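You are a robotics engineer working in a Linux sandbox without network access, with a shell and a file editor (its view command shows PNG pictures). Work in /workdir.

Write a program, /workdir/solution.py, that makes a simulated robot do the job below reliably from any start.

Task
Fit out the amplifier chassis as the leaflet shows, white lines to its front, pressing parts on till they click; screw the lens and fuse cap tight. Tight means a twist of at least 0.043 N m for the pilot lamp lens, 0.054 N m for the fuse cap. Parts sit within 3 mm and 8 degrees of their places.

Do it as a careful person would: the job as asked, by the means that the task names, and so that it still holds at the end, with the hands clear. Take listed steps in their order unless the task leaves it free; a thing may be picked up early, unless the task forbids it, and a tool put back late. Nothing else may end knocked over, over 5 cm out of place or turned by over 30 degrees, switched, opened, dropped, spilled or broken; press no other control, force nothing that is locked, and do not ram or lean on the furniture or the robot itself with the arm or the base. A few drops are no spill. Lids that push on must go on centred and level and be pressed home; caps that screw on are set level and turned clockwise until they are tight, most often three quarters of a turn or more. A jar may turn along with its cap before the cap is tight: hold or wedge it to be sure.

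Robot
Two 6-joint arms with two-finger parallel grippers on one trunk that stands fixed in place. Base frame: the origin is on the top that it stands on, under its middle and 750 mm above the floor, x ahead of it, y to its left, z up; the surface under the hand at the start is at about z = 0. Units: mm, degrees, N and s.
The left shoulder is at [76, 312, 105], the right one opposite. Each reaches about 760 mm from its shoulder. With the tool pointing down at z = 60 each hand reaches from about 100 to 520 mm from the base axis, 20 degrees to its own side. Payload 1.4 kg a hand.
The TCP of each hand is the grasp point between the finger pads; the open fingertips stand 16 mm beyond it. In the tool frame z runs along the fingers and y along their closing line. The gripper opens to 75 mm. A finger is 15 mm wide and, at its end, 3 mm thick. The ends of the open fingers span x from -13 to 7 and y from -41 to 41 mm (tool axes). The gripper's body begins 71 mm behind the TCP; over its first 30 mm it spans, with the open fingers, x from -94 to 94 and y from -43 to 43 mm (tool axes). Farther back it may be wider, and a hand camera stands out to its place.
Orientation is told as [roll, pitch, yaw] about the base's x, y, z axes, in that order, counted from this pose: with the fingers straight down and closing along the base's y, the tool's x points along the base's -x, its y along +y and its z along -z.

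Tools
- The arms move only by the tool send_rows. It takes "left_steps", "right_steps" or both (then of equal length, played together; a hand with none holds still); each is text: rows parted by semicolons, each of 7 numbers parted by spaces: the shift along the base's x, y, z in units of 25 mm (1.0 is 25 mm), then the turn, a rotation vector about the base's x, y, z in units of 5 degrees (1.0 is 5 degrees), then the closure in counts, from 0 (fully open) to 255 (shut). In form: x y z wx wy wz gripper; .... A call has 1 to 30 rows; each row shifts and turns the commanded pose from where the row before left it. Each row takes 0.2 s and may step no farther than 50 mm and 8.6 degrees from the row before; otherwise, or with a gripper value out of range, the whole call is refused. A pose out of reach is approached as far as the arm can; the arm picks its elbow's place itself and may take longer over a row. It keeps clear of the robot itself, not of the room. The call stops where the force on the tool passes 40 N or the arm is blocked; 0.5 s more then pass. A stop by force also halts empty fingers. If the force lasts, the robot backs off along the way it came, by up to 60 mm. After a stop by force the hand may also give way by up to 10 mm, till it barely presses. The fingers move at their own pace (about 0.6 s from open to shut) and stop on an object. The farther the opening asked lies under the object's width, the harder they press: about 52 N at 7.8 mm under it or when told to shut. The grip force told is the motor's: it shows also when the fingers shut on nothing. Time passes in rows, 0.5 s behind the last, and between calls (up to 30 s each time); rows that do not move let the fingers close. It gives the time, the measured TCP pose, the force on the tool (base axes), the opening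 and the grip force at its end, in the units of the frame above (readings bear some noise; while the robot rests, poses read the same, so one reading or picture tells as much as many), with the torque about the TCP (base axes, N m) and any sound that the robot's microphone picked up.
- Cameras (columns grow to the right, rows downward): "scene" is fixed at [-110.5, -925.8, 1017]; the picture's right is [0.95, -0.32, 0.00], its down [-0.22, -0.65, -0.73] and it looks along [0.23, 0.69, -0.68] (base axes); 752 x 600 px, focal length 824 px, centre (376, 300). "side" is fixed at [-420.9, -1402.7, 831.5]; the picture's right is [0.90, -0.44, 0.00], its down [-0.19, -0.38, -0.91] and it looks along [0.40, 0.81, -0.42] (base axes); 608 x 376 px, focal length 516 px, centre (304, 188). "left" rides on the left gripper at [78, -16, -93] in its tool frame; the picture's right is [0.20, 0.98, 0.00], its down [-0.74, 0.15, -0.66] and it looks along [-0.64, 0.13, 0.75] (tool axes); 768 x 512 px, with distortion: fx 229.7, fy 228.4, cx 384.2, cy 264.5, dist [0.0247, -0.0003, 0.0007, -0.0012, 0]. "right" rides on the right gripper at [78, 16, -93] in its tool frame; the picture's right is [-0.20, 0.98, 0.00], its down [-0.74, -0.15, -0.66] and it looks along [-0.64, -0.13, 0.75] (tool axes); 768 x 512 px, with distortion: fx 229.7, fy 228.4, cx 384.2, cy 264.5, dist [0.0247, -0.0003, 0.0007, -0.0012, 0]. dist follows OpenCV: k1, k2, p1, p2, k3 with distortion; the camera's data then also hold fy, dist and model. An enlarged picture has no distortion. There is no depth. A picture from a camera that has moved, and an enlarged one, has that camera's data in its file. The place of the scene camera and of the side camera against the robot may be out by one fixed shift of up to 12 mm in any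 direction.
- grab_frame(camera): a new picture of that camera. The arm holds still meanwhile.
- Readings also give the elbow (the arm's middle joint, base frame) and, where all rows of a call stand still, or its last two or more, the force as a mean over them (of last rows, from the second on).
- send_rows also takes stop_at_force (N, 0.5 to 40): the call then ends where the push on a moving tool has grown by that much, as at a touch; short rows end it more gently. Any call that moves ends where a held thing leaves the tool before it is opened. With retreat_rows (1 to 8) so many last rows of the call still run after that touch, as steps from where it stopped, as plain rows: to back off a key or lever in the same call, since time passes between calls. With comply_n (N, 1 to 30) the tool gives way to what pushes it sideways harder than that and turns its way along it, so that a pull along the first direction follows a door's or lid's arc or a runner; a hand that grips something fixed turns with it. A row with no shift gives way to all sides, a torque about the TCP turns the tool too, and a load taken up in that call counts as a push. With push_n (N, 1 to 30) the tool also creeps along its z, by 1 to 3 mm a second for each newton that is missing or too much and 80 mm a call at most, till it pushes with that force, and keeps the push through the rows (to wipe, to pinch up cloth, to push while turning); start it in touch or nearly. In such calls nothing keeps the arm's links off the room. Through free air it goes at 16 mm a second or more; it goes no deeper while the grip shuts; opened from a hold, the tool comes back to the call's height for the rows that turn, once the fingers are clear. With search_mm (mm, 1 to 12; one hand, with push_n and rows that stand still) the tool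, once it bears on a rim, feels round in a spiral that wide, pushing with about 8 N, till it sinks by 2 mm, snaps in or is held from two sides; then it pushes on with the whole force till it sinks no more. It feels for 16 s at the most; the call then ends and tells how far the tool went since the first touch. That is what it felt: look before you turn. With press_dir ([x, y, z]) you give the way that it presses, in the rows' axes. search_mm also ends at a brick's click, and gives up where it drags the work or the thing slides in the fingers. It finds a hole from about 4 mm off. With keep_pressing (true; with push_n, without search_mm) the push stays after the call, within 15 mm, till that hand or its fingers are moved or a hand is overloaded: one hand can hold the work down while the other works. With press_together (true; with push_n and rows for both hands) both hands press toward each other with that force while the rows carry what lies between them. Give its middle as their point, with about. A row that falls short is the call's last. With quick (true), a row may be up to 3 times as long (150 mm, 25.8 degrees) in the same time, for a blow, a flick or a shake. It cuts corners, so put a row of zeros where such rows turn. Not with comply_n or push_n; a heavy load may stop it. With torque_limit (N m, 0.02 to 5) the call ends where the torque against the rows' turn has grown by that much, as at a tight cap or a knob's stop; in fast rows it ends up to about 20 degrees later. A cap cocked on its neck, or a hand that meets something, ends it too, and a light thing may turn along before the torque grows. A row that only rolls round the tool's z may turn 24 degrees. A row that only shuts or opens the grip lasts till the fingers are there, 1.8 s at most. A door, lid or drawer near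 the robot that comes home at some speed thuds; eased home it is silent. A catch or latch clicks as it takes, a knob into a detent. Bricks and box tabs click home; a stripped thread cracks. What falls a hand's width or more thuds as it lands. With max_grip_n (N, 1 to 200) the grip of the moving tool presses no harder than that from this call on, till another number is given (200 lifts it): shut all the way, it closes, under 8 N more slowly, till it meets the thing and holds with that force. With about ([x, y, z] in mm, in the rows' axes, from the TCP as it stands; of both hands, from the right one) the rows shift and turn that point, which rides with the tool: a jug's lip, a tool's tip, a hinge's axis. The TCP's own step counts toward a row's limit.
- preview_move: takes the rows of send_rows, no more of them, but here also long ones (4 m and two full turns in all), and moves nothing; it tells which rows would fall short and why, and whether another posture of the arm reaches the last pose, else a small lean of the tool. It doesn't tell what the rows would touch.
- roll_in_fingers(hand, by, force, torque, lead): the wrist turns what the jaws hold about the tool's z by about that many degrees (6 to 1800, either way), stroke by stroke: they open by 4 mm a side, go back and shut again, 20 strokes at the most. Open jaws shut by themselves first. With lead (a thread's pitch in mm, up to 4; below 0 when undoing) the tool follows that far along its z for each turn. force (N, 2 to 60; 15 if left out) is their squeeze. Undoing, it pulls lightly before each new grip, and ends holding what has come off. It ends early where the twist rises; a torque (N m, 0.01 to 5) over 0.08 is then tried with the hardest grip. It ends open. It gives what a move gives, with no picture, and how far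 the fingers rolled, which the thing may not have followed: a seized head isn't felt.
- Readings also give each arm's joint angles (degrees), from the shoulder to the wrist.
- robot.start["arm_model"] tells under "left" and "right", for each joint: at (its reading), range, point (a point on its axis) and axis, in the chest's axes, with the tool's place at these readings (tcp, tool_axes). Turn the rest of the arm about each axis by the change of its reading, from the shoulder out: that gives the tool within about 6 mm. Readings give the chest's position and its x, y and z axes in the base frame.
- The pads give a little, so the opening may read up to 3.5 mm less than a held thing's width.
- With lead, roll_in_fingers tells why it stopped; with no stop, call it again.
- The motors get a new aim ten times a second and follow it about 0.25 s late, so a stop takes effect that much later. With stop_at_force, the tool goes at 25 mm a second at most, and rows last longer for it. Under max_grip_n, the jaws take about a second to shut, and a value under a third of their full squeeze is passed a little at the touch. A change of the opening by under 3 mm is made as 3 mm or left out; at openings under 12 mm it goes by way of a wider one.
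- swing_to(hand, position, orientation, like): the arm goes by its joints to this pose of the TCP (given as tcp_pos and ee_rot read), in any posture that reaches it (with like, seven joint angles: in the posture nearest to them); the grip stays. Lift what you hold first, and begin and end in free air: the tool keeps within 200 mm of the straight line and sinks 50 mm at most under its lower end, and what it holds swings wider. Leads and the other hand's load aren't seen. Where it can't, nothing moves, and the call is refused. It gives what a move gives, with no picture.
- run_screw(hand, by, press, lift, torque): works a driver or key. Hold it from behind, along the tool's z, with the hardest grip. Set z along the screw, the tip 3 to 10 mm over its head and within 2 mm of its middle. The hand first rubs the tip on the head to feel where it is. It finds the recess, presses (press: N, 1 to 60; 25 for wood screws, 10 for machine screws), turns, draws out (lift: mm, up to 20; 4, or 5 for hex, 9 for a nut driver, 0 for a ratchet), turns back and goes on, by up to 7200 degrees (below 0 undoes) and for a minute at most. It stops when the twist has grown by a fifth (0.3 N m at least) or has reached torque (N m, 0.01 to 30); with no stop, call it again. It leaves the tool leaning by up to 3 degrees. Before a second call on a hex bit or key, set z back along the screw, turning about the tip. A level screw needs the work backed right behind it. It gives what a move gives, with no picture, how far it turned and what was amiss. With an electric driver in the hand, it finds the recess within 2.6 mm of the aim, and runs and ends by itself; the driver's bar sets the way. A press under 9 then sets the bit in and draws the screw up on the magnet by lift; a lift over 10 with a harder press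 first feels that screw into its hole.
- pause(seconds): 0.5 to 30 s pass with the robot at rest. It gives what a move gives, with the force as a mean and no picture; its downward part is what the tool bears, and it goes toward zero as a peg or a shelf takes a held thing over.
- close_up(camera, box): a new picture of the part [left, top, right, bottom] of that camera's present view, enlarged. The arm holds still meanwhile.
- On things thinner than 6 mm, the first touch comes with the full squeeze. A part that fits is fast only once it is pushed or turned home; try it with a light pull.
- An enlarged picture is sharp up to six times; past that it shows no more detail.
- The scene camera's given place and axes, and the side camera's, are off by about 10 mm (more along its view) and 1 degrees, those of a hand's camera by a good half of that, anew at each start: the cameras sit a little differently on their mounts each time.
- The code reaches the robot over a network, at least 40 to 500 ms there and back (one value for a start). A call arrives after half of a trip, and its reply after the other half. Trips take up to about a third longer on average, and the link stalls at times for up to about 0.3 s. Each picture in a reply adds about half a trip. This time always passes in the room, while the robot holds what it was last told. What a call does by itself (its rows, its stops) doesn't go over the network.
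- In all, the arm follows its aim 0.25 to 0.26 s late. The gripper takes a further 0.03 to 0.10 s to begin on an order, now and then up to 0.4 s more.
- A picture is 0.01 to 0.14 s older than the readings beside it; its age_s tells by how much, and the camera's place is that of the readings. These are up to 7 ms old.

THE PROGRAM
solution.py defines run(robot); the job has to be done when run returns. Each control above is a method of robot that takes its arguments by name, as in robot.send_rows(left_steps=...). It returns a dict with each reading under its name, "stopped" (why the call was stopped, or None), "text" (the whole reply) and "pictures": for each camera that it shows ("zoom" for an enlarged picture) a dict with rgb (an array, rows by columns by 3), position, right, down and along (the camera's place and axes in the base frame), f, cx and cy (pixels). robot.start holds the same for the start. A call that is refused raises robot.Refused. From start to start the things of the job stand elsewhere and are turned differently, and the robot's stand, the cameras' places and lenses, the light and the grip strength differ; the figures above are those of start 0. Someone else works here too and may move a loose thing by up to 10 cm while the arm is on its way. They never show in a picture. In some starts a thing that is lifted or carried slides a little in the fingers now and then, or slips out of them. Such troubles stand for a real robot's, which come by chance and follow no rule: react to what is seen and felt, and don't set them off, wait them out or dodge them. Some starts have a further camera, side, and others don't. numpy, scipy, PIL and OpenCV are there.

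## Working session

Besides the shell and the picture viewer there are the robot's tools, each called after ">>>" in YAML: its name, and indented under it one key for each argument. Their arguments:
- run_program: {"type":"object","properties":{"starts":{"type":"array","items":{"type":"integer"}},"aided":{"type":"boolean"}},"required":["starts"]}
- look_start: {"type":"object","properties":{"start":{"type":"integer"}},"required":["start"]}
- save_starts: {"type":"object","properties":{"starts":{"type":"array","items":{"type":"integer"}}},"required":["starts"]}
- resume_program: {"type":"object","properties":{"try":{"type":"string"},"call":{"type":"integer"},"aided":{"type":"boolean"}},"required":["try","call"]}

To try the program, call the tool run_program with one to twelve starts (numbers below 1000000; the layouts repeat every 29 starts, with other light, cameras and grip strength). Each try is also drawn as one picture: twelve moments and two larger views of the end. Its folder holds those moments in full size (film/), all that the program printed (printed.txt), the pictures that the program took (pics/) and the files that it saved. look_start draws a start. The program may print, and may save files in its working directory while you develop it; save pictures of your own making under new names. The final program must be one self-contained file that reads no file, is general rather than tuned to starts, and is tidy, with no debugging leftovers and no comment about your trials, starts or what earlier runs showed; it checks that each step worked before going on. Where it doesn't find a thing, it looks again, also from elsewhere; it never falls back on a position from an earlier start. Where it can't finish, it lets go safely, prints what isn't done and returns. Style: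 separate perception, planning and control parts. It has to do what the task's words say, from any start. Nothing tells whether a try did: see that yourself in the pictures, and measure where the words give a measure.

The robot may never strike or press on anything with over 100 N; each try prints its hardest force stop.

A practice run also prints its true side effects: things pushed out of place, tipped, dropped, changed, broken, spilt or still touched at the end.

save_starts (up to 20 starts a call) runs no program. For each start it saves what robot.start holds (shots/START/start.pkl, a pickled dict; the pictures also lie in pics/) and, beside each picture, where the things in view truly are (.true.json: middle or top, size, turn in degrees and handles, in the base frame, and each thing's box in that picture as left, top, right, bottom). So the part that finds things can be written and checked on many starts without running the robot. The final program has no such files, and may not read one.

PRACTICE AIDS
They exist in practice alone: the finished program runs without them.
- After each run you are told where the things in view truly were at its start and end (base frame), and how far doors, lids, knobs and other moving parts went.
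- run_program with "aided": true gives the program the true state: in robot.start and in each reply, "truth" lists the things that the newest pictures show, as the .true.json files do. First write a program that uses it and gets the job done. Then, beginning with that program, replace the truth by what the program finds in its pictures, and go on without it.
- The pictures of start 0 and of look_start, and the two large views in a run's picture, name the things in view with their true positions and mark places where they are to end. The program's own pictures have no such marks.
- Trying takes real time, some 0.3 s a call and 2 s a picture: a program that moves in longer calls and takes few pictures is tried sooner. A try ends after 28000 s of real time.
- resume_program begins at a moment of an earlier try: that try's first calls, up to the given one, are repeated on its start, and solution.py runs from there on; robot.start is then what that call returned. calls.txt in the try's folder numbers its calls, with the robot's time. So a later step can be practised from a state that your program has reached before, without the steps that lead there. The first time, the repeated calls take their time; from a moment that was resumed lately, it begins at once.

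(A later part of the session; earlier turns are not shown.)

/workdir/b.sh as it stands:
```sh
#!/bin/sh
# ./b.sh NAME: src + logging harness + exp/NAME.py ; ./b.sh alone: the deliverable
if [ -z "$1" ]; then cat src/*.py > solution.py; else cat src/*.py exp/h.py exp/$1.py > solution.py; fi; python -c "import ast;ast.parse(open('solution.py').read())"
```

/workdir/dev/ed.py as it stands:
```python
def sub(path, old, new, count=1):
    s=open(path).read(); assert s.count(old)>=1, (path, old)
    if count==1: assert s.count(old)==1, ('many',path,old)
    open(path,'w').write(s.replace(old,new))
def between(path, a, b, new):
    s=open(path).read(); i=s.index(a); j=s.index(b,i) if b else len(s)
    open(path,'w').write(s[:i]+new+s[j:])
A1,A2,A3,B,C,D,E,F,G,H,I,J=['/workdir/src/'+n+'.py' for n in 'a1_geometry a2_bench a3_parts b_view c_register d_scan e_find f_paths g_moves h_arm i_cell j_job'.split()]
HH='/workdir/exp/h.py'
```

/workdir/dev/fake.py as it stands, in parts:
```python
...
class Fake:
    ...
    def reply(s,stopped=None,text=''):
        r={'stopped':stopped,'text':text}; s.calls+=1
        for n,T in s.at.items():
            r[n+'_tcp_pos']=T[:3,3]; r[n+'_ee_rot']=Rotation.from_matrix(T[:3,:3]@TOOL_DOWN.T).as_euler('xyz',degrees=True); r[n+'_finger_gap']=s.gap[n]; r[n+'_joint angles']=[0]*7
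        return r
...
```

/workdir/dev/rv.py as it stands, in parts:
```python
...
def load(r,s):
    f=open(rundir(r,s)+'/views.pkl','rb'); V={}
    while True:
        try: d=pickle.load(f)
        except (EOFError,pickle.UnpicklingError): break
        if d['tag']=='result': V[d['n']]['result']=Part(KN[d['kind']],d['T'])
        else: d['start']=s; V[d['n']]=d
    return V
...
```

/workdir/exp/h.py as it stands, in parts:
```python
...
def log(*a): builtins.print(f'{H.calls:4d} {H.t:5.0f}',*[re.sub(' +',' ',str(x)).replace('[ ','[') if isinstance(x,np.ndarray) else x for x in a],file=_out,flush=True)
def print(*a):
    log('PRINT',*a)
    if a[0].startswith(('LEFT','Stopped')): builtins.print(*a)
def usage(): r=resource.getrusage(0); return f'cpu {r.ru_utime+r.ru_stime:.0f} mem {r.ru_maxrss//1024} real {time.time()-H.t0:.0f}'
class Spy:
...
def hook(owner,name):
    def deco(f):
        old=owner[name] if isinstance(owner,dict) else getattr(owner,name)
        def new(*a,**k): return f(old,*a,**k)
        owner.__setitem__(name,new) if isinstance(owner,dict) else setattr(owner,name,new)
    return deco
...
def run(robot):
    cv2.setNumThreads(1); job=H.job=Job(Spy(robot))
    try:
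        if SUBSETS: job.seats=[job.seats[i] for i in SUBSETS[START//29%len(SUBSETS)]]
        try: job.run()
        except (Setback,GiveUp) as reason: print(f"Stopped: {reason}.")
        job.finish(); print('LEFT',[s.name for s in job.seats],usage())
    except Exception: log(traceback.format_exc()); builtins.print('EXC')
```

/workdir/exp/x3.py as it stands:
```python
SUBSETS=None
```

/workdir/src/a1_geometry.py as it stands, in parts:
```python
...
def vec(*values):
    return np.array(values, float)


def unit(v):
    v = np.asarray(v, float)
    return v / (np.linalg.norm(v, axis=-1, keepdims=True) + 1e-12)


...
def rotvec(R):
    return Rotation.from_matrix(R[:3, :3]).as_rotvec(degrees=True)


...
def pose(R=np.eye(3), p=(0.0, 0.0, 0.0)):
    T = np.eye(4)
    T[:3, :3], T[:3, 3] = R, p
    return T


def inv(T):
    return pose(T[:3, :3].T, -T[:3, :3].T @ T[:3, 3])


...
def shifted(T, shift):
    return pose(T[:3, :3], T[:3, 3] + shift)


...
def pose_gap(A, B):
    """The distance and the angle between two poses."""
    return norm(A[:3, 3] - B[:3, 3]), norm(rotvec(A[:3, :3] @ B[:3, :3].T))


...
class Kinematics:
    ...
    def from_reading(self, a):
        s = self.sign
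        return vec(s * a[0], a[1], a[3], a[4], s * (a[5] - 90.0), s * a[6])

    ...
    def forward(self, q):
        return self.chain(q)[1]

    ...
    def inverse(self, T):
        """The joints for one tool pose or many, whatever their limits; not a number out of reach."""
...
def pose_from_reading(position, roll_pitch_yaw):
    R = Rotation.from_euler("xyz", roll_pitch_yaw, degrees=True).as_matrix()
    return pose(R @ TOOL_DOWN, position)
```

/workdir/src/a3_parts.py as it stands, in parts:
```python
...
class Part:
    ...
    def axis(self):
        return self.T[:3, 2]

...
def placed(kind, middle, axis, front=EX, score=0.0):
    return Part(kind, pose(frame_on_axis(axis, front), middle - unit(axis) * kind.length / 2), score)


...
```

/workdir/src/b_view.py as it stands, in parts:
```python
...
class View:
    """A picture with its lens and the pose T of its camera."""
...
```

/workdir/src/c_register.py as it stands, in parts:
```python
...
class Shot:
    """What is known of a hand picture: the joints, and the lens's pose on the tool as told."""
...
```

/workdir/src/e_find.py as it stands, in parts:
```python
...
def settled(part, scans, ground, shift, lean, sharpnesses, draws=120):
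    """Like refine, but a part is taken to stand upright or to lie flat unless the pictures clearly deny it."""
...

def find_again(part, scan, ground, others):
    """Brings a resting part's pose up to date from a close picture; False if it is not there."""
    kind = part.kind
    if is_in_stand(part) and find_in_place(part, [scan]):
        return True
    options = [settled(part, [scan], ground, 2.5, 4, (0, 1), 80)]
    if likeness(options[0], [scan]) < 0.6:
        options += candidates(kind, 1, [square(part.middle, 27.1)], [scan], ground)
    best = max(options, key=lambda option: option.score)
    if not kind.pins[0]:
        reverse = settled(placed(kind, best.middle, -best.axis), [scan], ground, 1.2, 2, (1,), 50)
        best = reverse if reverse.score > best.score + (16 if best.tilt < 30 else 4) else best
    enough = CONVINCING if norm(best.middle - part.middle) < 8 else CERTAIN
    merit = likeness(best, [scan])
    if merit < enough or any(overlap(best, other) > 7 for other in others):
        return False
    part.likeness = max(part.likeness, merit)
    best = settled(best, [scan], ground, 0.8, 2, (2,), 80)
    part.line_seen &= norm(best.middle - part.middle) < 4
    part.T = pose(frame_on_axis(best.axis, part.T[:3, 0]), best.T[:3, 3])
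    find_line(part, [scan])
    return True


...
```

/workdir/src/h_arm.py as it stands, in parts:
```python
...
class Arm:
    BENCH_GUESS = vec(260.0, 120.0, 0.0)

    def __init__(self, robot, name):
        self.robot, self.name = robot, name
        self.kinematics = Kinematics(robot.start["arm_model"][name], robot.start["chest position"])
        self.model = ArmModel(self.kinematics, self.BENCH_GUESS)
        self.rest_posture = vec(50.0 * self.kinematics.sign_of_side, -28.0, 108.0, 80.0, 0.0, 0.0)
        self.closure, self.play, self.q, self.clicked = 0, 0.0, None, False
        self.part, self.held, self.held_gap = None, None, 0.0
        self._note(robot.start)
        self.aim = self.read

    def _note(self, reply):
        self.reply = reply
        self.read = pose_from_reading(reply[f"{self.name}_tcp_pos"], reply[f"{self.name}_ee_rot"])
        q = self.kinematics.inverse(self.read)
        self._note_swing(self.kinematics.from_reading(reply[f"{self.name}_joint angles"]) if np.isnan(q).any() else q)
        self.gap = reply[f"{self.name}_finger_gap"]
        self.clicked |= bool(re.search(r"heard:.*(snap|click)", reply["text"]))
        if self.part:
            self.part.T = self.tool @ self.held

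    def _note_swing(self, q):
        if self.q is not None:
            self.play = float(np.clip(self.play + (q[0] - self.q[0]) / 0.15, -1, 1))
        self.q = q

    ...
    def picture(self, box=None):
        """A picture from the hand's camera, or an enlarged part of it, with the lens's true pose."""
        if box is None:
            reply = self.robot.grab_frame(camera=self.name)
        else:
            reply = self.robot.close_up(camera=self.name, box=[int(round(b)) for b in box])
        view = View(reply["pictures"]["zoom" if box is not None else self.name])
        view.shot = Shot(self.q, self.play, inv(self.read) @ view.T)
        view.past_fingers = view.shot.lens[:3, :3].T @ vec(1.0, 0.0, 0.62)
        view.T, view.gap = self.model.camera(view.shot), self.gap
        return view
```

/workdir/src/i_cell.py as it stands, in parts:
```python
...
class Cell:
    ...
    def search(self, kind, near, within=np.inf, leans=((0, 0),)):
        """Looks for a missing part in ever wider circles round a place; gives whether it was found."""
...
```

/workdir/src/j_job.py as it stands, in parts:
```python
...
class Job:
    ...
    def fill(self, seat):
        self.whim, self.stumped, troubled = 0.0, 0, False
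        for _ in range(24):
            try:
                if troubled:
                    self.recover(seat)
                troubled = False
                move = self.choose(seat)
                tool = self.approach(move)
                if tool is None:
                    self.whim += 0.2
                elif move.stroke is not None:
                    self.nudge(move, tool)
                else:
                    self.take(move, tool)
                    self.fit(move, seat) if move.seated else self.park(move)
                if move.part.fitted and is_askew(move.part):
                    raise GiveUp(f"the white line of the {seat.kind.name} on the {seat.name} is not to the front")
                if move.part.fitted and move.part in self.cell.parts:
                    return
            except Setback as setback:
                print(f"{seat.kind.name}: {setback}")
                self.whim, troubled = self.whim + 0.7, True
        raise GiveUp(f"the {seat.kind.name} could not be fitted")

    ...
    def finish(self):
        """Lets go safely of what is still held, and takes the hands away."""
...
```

```bash
cd /workdir; ls runs/033_start308/pics | head -8; ls runs/033_start308/pics | wc -l; cat > dev/t101.py <<'EOF'
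exec(open('/workdir/dev/rv.py').read())
for a in('left','right'):
    L=[]
    for f in sorted(glob.glob('shots/*/start.pkl'))[:40]:
        st=pickle.load(open(f,'rb')); read=pose_from_reading(st[a+'_tcp_pos'],st[a+'_ee_rot']); v=View(st['pictures'][a]); l=inv(read)@v.T
        K=Kinematics(st['arm_model'][a],st['chest position']); F_=K.forward(K.from_reading(st[a+'_joint angles']))
        if not L: l0=l
        L.append(np.concatenate([l[:3,3],rotvec(l[:3,:3]@l0[:3,:3].T),(inv(F_)@v.T)[:3,3],read[:3,3]-F_[:3,3]]))
    L=np.array(L); print(a,len(L)); print(L.mean(0)); print(L.std(0)); print(L[:4])
print(st['pictures']['left'].keys())
EOF
timeout 200 python dev/t101.py
```

```text
000_left.json
000_left.png
000_right.json
000_right.png
000_scene.json
000_scene.png
000_side.json
000_side.png
570
left 29
[ 77.41 -16.41 -92.45   0.04   0.05  -0.04  77.44 -16.47 -92.49  -0.03  -0.08   0.04]
[0.95 1.05 0.22 0.05 0.04 0.06 0.93 0.95 0.25 0.2  0.19 0.25]
[[ 78.46 -16.33 -92.53   0.     0.     0.    78.43 -16.28 -92.49  -0.17  -0.01  -0.22]
 [ 76.47 -14.92 -92.38   0.1    0.04  -0.07  75.94 -15.25 -92.12   0.41  -0.43  -0.38]
 [ 77.66 -17.47 -92.46   0.11   0.03  -0.01  77.62 -17.39 -92.83   0.09   0.01   0.4 ]
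 [ 75.95 -16.8  -92.72  -0.03   0.09   0.11  76.26 -16.76 -92.29  -0.29   0.12  -0.39]]
right 29
[ 77.54  15.82 -93.94   0.01   0.03  -0.07  77.55  15.81 -94.    -0.    -0.     0.07]
[0.74 0.74 0.49 0.05 0.05 0.06 0.75 0.67 0.47 0.18 0.28 0.15]
[[ 78.09  16.53 -93.74   0.     0.     0.    78.13  16.17 -93.64  -0.21  -0.33  -0.23]
 [ 76.26  15.96 -94.18   0.03   0.11  -0.07  76.26  15.89 -94.15   0.    -0.05  -0.04]
 [ 77.8   14.96 -93.88   0.02   0.06   0.05  78.12  14.98 -94.11  -0.15   0.03   0.37]
 [ 77.03  15.17 -94.35  -0.02   0.05   0.04  77.01  15.19 -94.1    0.04   0.18  -0.25]]
dict_keys(['position', 'right', 'down', 'along', 'f', 'cx', 'cy', 'fy', 'dist', 'model', 'age_s', 'rgb'])
```

```bash
cd /workdir; cat > /tmp/e1.py <<'EOF'
exec(open('/workdir/dev/ed.py').read())
sub(E,'''def find_again(part, scan, ground, others):''','''def right_way_round(found, known, scan, ground):
    """Of a pose and its reverse, the one that a picture speaks for. From the side a standing part's ends
    do not show, so it stays the way round that it was known to be."""
    reverse = settled(placed(found.kind, found.middle, -found.axis), [scan], ground, 1.2, 2, (1,), 50)
    if abs(found.axis[2]) > 0.85 and unit(scan.view.eye - found.middle)[2] < 0.45:
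        return reverse if reverse.axis @ known.axis > 0.7 else found
    return reverse if reverse.score > found.score + (16 if found.tilt < 30 else 4) else found


def find_again(part, scan, ground, others):''')
sub(E,'''        reverse = settled(placed(kind, best.middle, -best.axis), [scan], ground, 1.2, 2, (1,), 50)
        best = reverse if reverse.score > best.score + (16 if best.tilt < 30 else 4) else best
''','''        best = right_way_round(best, part, scan, ground)
''')
sub(H,'''    BENCH_GUESS = vec(260.0, 120.0, 0.0)
''','''    BENCH_GUESS = vec(260.0, 120.0, 0.0)
    LEFT_LENS = vec(77.5, -16.1, -93.4)  # in the tool frame, as the robot reckons it
''')
sub(H,'''        self._note(robot.start)
        self.aim = self.read

    def _note(self, reply):
        self.reply = reply
        self.read = pose_from_reading(reply[f"{self.name}_tcp_pos"], reply[f"{self.name}_ee_rot"])
        q = self.kinematics.inverse(self.read)
        self._note_swing(self.kinematics.from_reading(reply[f"{self.name}_joint angles"]) if np.isnan(q).any() else q)
        self.gap = reply[f"{self.name}_finger_gap"]
        self.clicked |= bool(re.search(r"heard:.*(snap|click)", reply["text"]))
        if self.part:
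''','''        self._note(robot.start)
        self.aim, camera = self.read, View(robot.start["pictures"][name]).T
        self.lens = pose((inv(self.read) @ camera)[:3, :3], self.LEFT_LENS * (1, self.kinematics.sign_of_side, 1))
        self.camera_shift = (camera - self.read @ self.lens)[:3, 3]  # by which all its pictures are told to be off

    def _note(self, reply):
        self.reply, self.gap = reply, reply[f"{self.name}_finger_gap"]
        self.clicked |= bool(re.search(r"heard:.*(snap|click)", reply["text"]))
        self._note_pose(pose_from_reading(reply[f"{self.name}_tcp_pos"], reply[f"{self.name}_ee_rot"]))

    def _note_pose(self, read):
        self.read, q = read, self.kinematics.inverse(read)
        self._note_swing(self.kinematics.from_reading(self.reply[f"{self.name}_joint angles"]) if np.isnan(q).any() else q)
        if self.part:
''')
sub(H,'''        view.shot = Shot(self.q, self.play, inv(self.read) @ view.T)
''','''        camera = shifted(view.T, -self.camera_shift)
        if box is None:  # the arm may have crept on since its last reading
            self._note_pose(camera @ inv(self.lens))
        view.shot = Shot(self.q, self.play, inv(self.read) @ camera)
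''')
sub(J,'for _ in range(24):','for _ in range(32):')
EOF
python /tmp/e1.py; grep -n "start" dev/fake.py | head; cat runs/033_start308/pics/$(ls runs/033_start308/pics | grep json | sed -n 8p); grep -n "\.picture(" src/*.py
```

```text
8:        s.start=st; s.t=0; s.calls=0; s.pics=0
49:    fa,parts=setup_truth(S); st=pickle.load(open(f'/workdir/shots/{S}/start.pkl','rb')); R=Fake(st); job=R.job=Job(R); R.watch=False; R.move=None
{"position": [247.6, 418.0, 227.7], "right": [-0.7944, -0.605, 0.0527], "down": [-0.4964, 0.6968, 0.5178], "along": [-0.3499, 0.3852, -0.8539], "f": 229.7, "cx": 384.2, "cy": 264.5, "fy": 228.4, "dist": [0.0247, -0.0003, 0.0007, -0.0012, 0], "model": "radial", "age_s": 0.029}src/i_cell.py:86:        view = arm.picture()
src/i_cell.py:93:        return arm.picture([*(middle - half), *(middle + half)])
src/i_cell.py:160:                tips = tips[-5:] + [arm.picture(TIP_WINDOW)]
```

```bash
cd /workdir; cat src/f_paths.py
```

```text
# ======================================================================================
# Planning: the arm's shape, clear paths and places to look from
# ======================================================================================

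OPEN = 75.0
LINK_RADIUS = 41.0
RANDOM = np.random.default_rng(0)


def finger_edge(z):
    """The x of a finger's sloping edge; its straight edge is at x = 7 and its tip at z = 16."""
    return np.interp(z, (-50, -40, -20, 0, 8, 16), (-95, -68, -44, -24, -13, -8))


@functools.lru_cache(maxsize=None)
def hand_balls(gap, side):
    """Balls (x, y, z, radius in the tool frame) that fill the fingers, the gripper and its camera."""
    balls = []
    for z in (15.5, 10, 4, -3, -11, -20, -30, -41, -53):
        r = np.interp(z, (-55, -30, -10, 0, 7, 16), (22, 13, 8, 5.5, 4.4, 3)) / 2
        far = finger_edge(z)
        for x in np.linspace(7 - r, far + r, 1 + math.ceil((7 - far - 2 * r) / max(5, 1.6 * r))):
            balls += [(x, s * (gap / 2 + r), z, r) for s in (1, -1)]
    wide = max(45, gap / 2 + 25) - 12
    balls += [(x, y, -77, 12.5) for x in np.linspace(-83, -5, 5) for y in np.linspace(-wide, wide, 6)]
    balls += [(-44, 0, z, 31) for z in (-105, -130, -155, -178)]
    balls += [(-15 + 93 * t, -16 * side * t, -118, 10) for t in np.linspace(0, 1, 7)]
    return np.array(balls + [(88, -16 * side, -103, 20)], float)


@functools.lru_cache(maxsize=None)
def hand_groups(gap, closed_gap, side):
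    """The hand's balls and its closed fingertips in groups of neighbours.

    The balls are made the larger the farther they are from the fingertips."""
    closed = hand_balls(closed_gap, side)
    balls = np.concatenate([hand_balls(gap, side), closed[closed[:, 2] > 0]])
    balls[:, 3] += 0.03 * np.maximum(np.hypot(balls[:, 0], balls[:, 2] - 8) - 15, 0)
    groups = [balls]
    while len(groups) < 16:
        group = groups.pop(int(np.argmax([np.ptp(g[:, :3], axis=0).max() * len(g) ** 0.5 for g in groups])))
        along = group[:, np.ptp(group[:, :3], axis=0).argmax()]
        groups += [group[along <= along.mean()], group[along > along.mean()]]
    return np.array([np.resize(group, (max(map(len, groups)), 4)) for group in groups])


class Clearance:
    """How far an arm, with its fingers at a gap and a load (balls in the tool frame), keeps from a room."""

    LEVERS = np.radians(vec(430, 430, 380, 260, 190, 110))

    def __init__(self, model, room, gap, load=None):
        self.model, self.room = model, room
        self.balls = hand_balls(round(gap), model.kinematics.sign_of_side)
        if load is not None:
            self.balls = np.concatenate([self.balls, load])

    def of_hand(self, T):
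        return float((self.room.distances(apply(T, self.balls[:, :3])).min(1) - self.balls[:, 3]).min())

    def of_arm(self, q):
        (shoulder, elbow, wrist, root), T = self.model.chain(q)
        links = np.concatenate([np.linspace(elbow, wrist, 6, endpoint=False), apply(T, self.model.kinematics.wrist_points(q))])
        clear = self.room.distances(np.concatenate([apply(T, self.balls[:, :3]), links])).min(1)
        clear -= np.concatenate([self.balls[:, 3], np.full(len(links), LINK_RADIUS)])
        return float(min(clear.min(), 3.5 * self.model.kinematics.folding_margin(q), (root - shoulder) @ level(q[0]) - 45))

    def travel(self, a, b):
        """About the farthest that any point of the hand goes between two postures."""
        return norm((b - a) * self.LEVERS)


def plan_path(clearance, start, goal, margin=16.0):
    """Postures from start to goal, clear of the room between each and the next; None if none are found.

    Close to either end the path may come as near to things as that end does."""
    ends = [(q, min(clearance.of_arm(q) - 1.0, margin)) for q in (start, goal)]

    def spare(q):
        wanted = min([margin] + [clear + 0.2 * clearance.travel(q, end) for end, clear in ends])
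        return clearance.of_arm(q) - wanted

    def reach(a, b):
        """How much of the way from a to b is free."""
        length, done = clearance.travel(a, b), 0.0
        room = spare(a)
        while done < length:
            ahead = min(length, done + max(7.0, 0.8 * room))
            room = spare(a + (b - a) * ahead / length)
            if room < 0:
                return done / length
            done = ahead
        return 1.0

    if reach(start, goal) == 1.0:
        return [start, goal]
    kinematics = clearance.model.kinematics
    low = np.maximum(np.minimum(start, goal) - (25, 35, 45, 50, 30, 50), kinematics.low + 5)
    high = np.minimum(np.maximum(start, goal) + (25, 12, 20, 20, 30, 50), kinematics.high - 5)
    trees = [[[start]], [[goal]]]
    ceiling = max(kinematics.forward(start)[2, 3], kinematics.forward(goal)[2, 3], 140.0) + 40
    for attempt in range(500):
        target, tips = min(RANDOM.uniform(low, high, (8, 6)), key=lambda q: max(kinematics.forward(q)[2, 3], ceiling + attempt / 2)), []
        for tree in trees[::1 if attempt % 2 else -1]:
            branch = min(tree, key=lambda path: clearance.travel(path[-1], target))
            share = reach(branch[-1], target)
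            if share == 0:
                break
            target = branch[-1] + (target - branch[-1]) * (share if share == 1 else 0.85 * share)
            tree.append(branch + [target])
            tips.append(share)
        if len(tips) == 2 and tips[1] == 1.0:
            return shorten(trees[0][-1] + trees[1][-1][-2::-1], reach)
    return None


def shorten(path, reach):
    """Drops corners of a path and draws the others in, as far as it stays clear."""
    for attempt in range(12):
        i = 1
        while i < len(path) - 1:
            before, corner, after = path[i - 1:i + 2]
            if attempt % 4 == 0 and reach(before, after) == 1.0:
                del path[i]
                continue
            middle = before + (after - before) * RANDOM.uniform(0.2, 0.8)
            drawn = corner + (middle - corner) * RANDOM.uniform(0.0, 0.7, 6)
            if reach(before, drawn) == 1.0 and reach(drawn, after) == 1.0:
                path[i] = drawn
            i += 1
    return path


def way_clear(clearance, q):
    """Where the tool gets farthest from things by a short straight move, without first coming nearer to them."""
    model, kinematics = clearance.model, clearance.model.kinematics
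    tool, start = model.tool(q), clearance.of_arm(q)
    best, merit = tool, min(start, 18.0)
    for main in (-tool[:3, 2], EZ):
        for way in [main] + [unit(main + aside * level(a)) for aside in (0.35, 1.0, 4.0) for a in range(0, 360, 45)]:
            for far in range(5, 76, 5):
                T = shifted(tool, far * way)
                posture = model.joints(T)
                if kinematics.margin(posture) < min(kinematics.margin(q), 1.0) or clearance.of_arm(posture) < min(start, 4.0) - 1.2:
                    break
                worth = min(clearance.of_arm(posture), 18.0) - far / 40 - 2 * norm(way - main)
                best, merit = max((best, merit), (T, worth), key=lambda option: option[1])
    return best


def way_out(clearance, tool, part, rise=25.0):
    """The tool's poses that lift a part it has just gripped, drawing it out sideways first if that is clearer."""
    model = clearance.model
    if part.tilt < 60:
        return [shifted(tool, rise * part.axis)]

    def squeeze(aside):
        steps = [aside * share for share in (0.3, 0.6, 1)] + [aside + rise * share * EZ for share in (0.2, 0.5, 1)]
        beyond = min(model.kinematics.margin(model.joints(shifted(tool, step))) for step in (aside, steps[-1])) < 0
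        return sum(max(0.0, 1.5 - clearance.of_hand(shifted(tool, step))) for step in steps) + norm(aside) / 20 + 100 * beyond

    aside = min([0 * EZ] + [far * level(a) + 0.5 * EZ for far in (5, 12, 25, 38, 50) for a in range(0, 360, 30)], key=squeeze)
    return [shifted(tool, aside), shifted(tool, aside + rise * EZ)]


def tool_turns(tilts, yaw_step):
    """Orientations of the tool: pointing down or leaning by these angles, at every heading."""
    leans = [rot(level(a) * tilt) for tilt in tilts for a in range(0, 360, 45 if tilt else 360)]
    return np.array([lean @ rot(EZ * yaw) @ TOOL_DOWN for lean in leans for yaw in range(0, 360, yaw_step)])


LOOKING_TURNS = tool_turns((0, 10, 20, 30, 42), 15)


def viewpoint(clearance, now, eye, target, margin=22.0, heading_wanted=None):
    """A clear posture, close to the present one, with the camera at eye and the target well in its picture."""
    model = clearance.model
    lens = vec(CAMERA_AT[0], -16 * model.kinematics.sign_of_side, CAMERA_AT[2])
    way = unit(target - eye) @ LOOKING_TURNS
    down = np.degrees(np.arctan2(-way[:, 0], way[:, 2]))
    across = np.degrees(np.arcsin(way[:, 1]))
    off_centre = np.hypot((down - 14) / 9, across / 22)
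    poses = np.array([pose(R, eye - R @ lens) for R in LOOKING_TURNS[off_centre < 1]]).reshape(-1, 4, 4)
    postures = model.rough_joints(poses)
    cost = np.linalg.norm((postures - now) * clearance.LEVERS, axis=1) + 110 * off_centre[off_centre < 1]
    if heading_wanted is not None:
        cost += 8 * np.abs(wrap(np.degrees(np.arctan2(-poses[:, 1, 0], -poses[:, 0, 0])) - heading_wanted))
    reached = model.kinematics.margin(postures) > 5
    return next((q for q in postures[reached][np.argsort(cost[reached])][:40] if clearance.of_arm(q) > margin), None)
```

```bash
cd /workdir; cat > /tmp/e2.py <<'EOF'
exec(open('/workdir/dev/ed.py').read())
sub(HH,"SUBSETS=None\n","""@hook(Arm,'picture')
def _(old,arm,box=None):
    T=arm.read; v=old(arm,box); d=pose_gap(T,arm.read)
    if box is None: H.creep.append(d)
    if d[0]>1.2: log(f'   crept {d[0]:.1f}/{d[1]:.1f}')
    return v
H.creep=[]
SUBSETS=None
""")
sub(HH,"job.finish(); print('LEFT'","job.finish(); log('creep',np.median(H.creep,0)*10,np.max(H.creep,0)*10); print('LEFT'")
EOF
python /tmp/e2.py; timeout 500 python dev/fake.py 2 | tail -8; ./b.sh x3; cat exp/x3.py
```

```text
layout 2 t 1118 calls 595 pics 222 cpu 82
SUBSETS=None
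```

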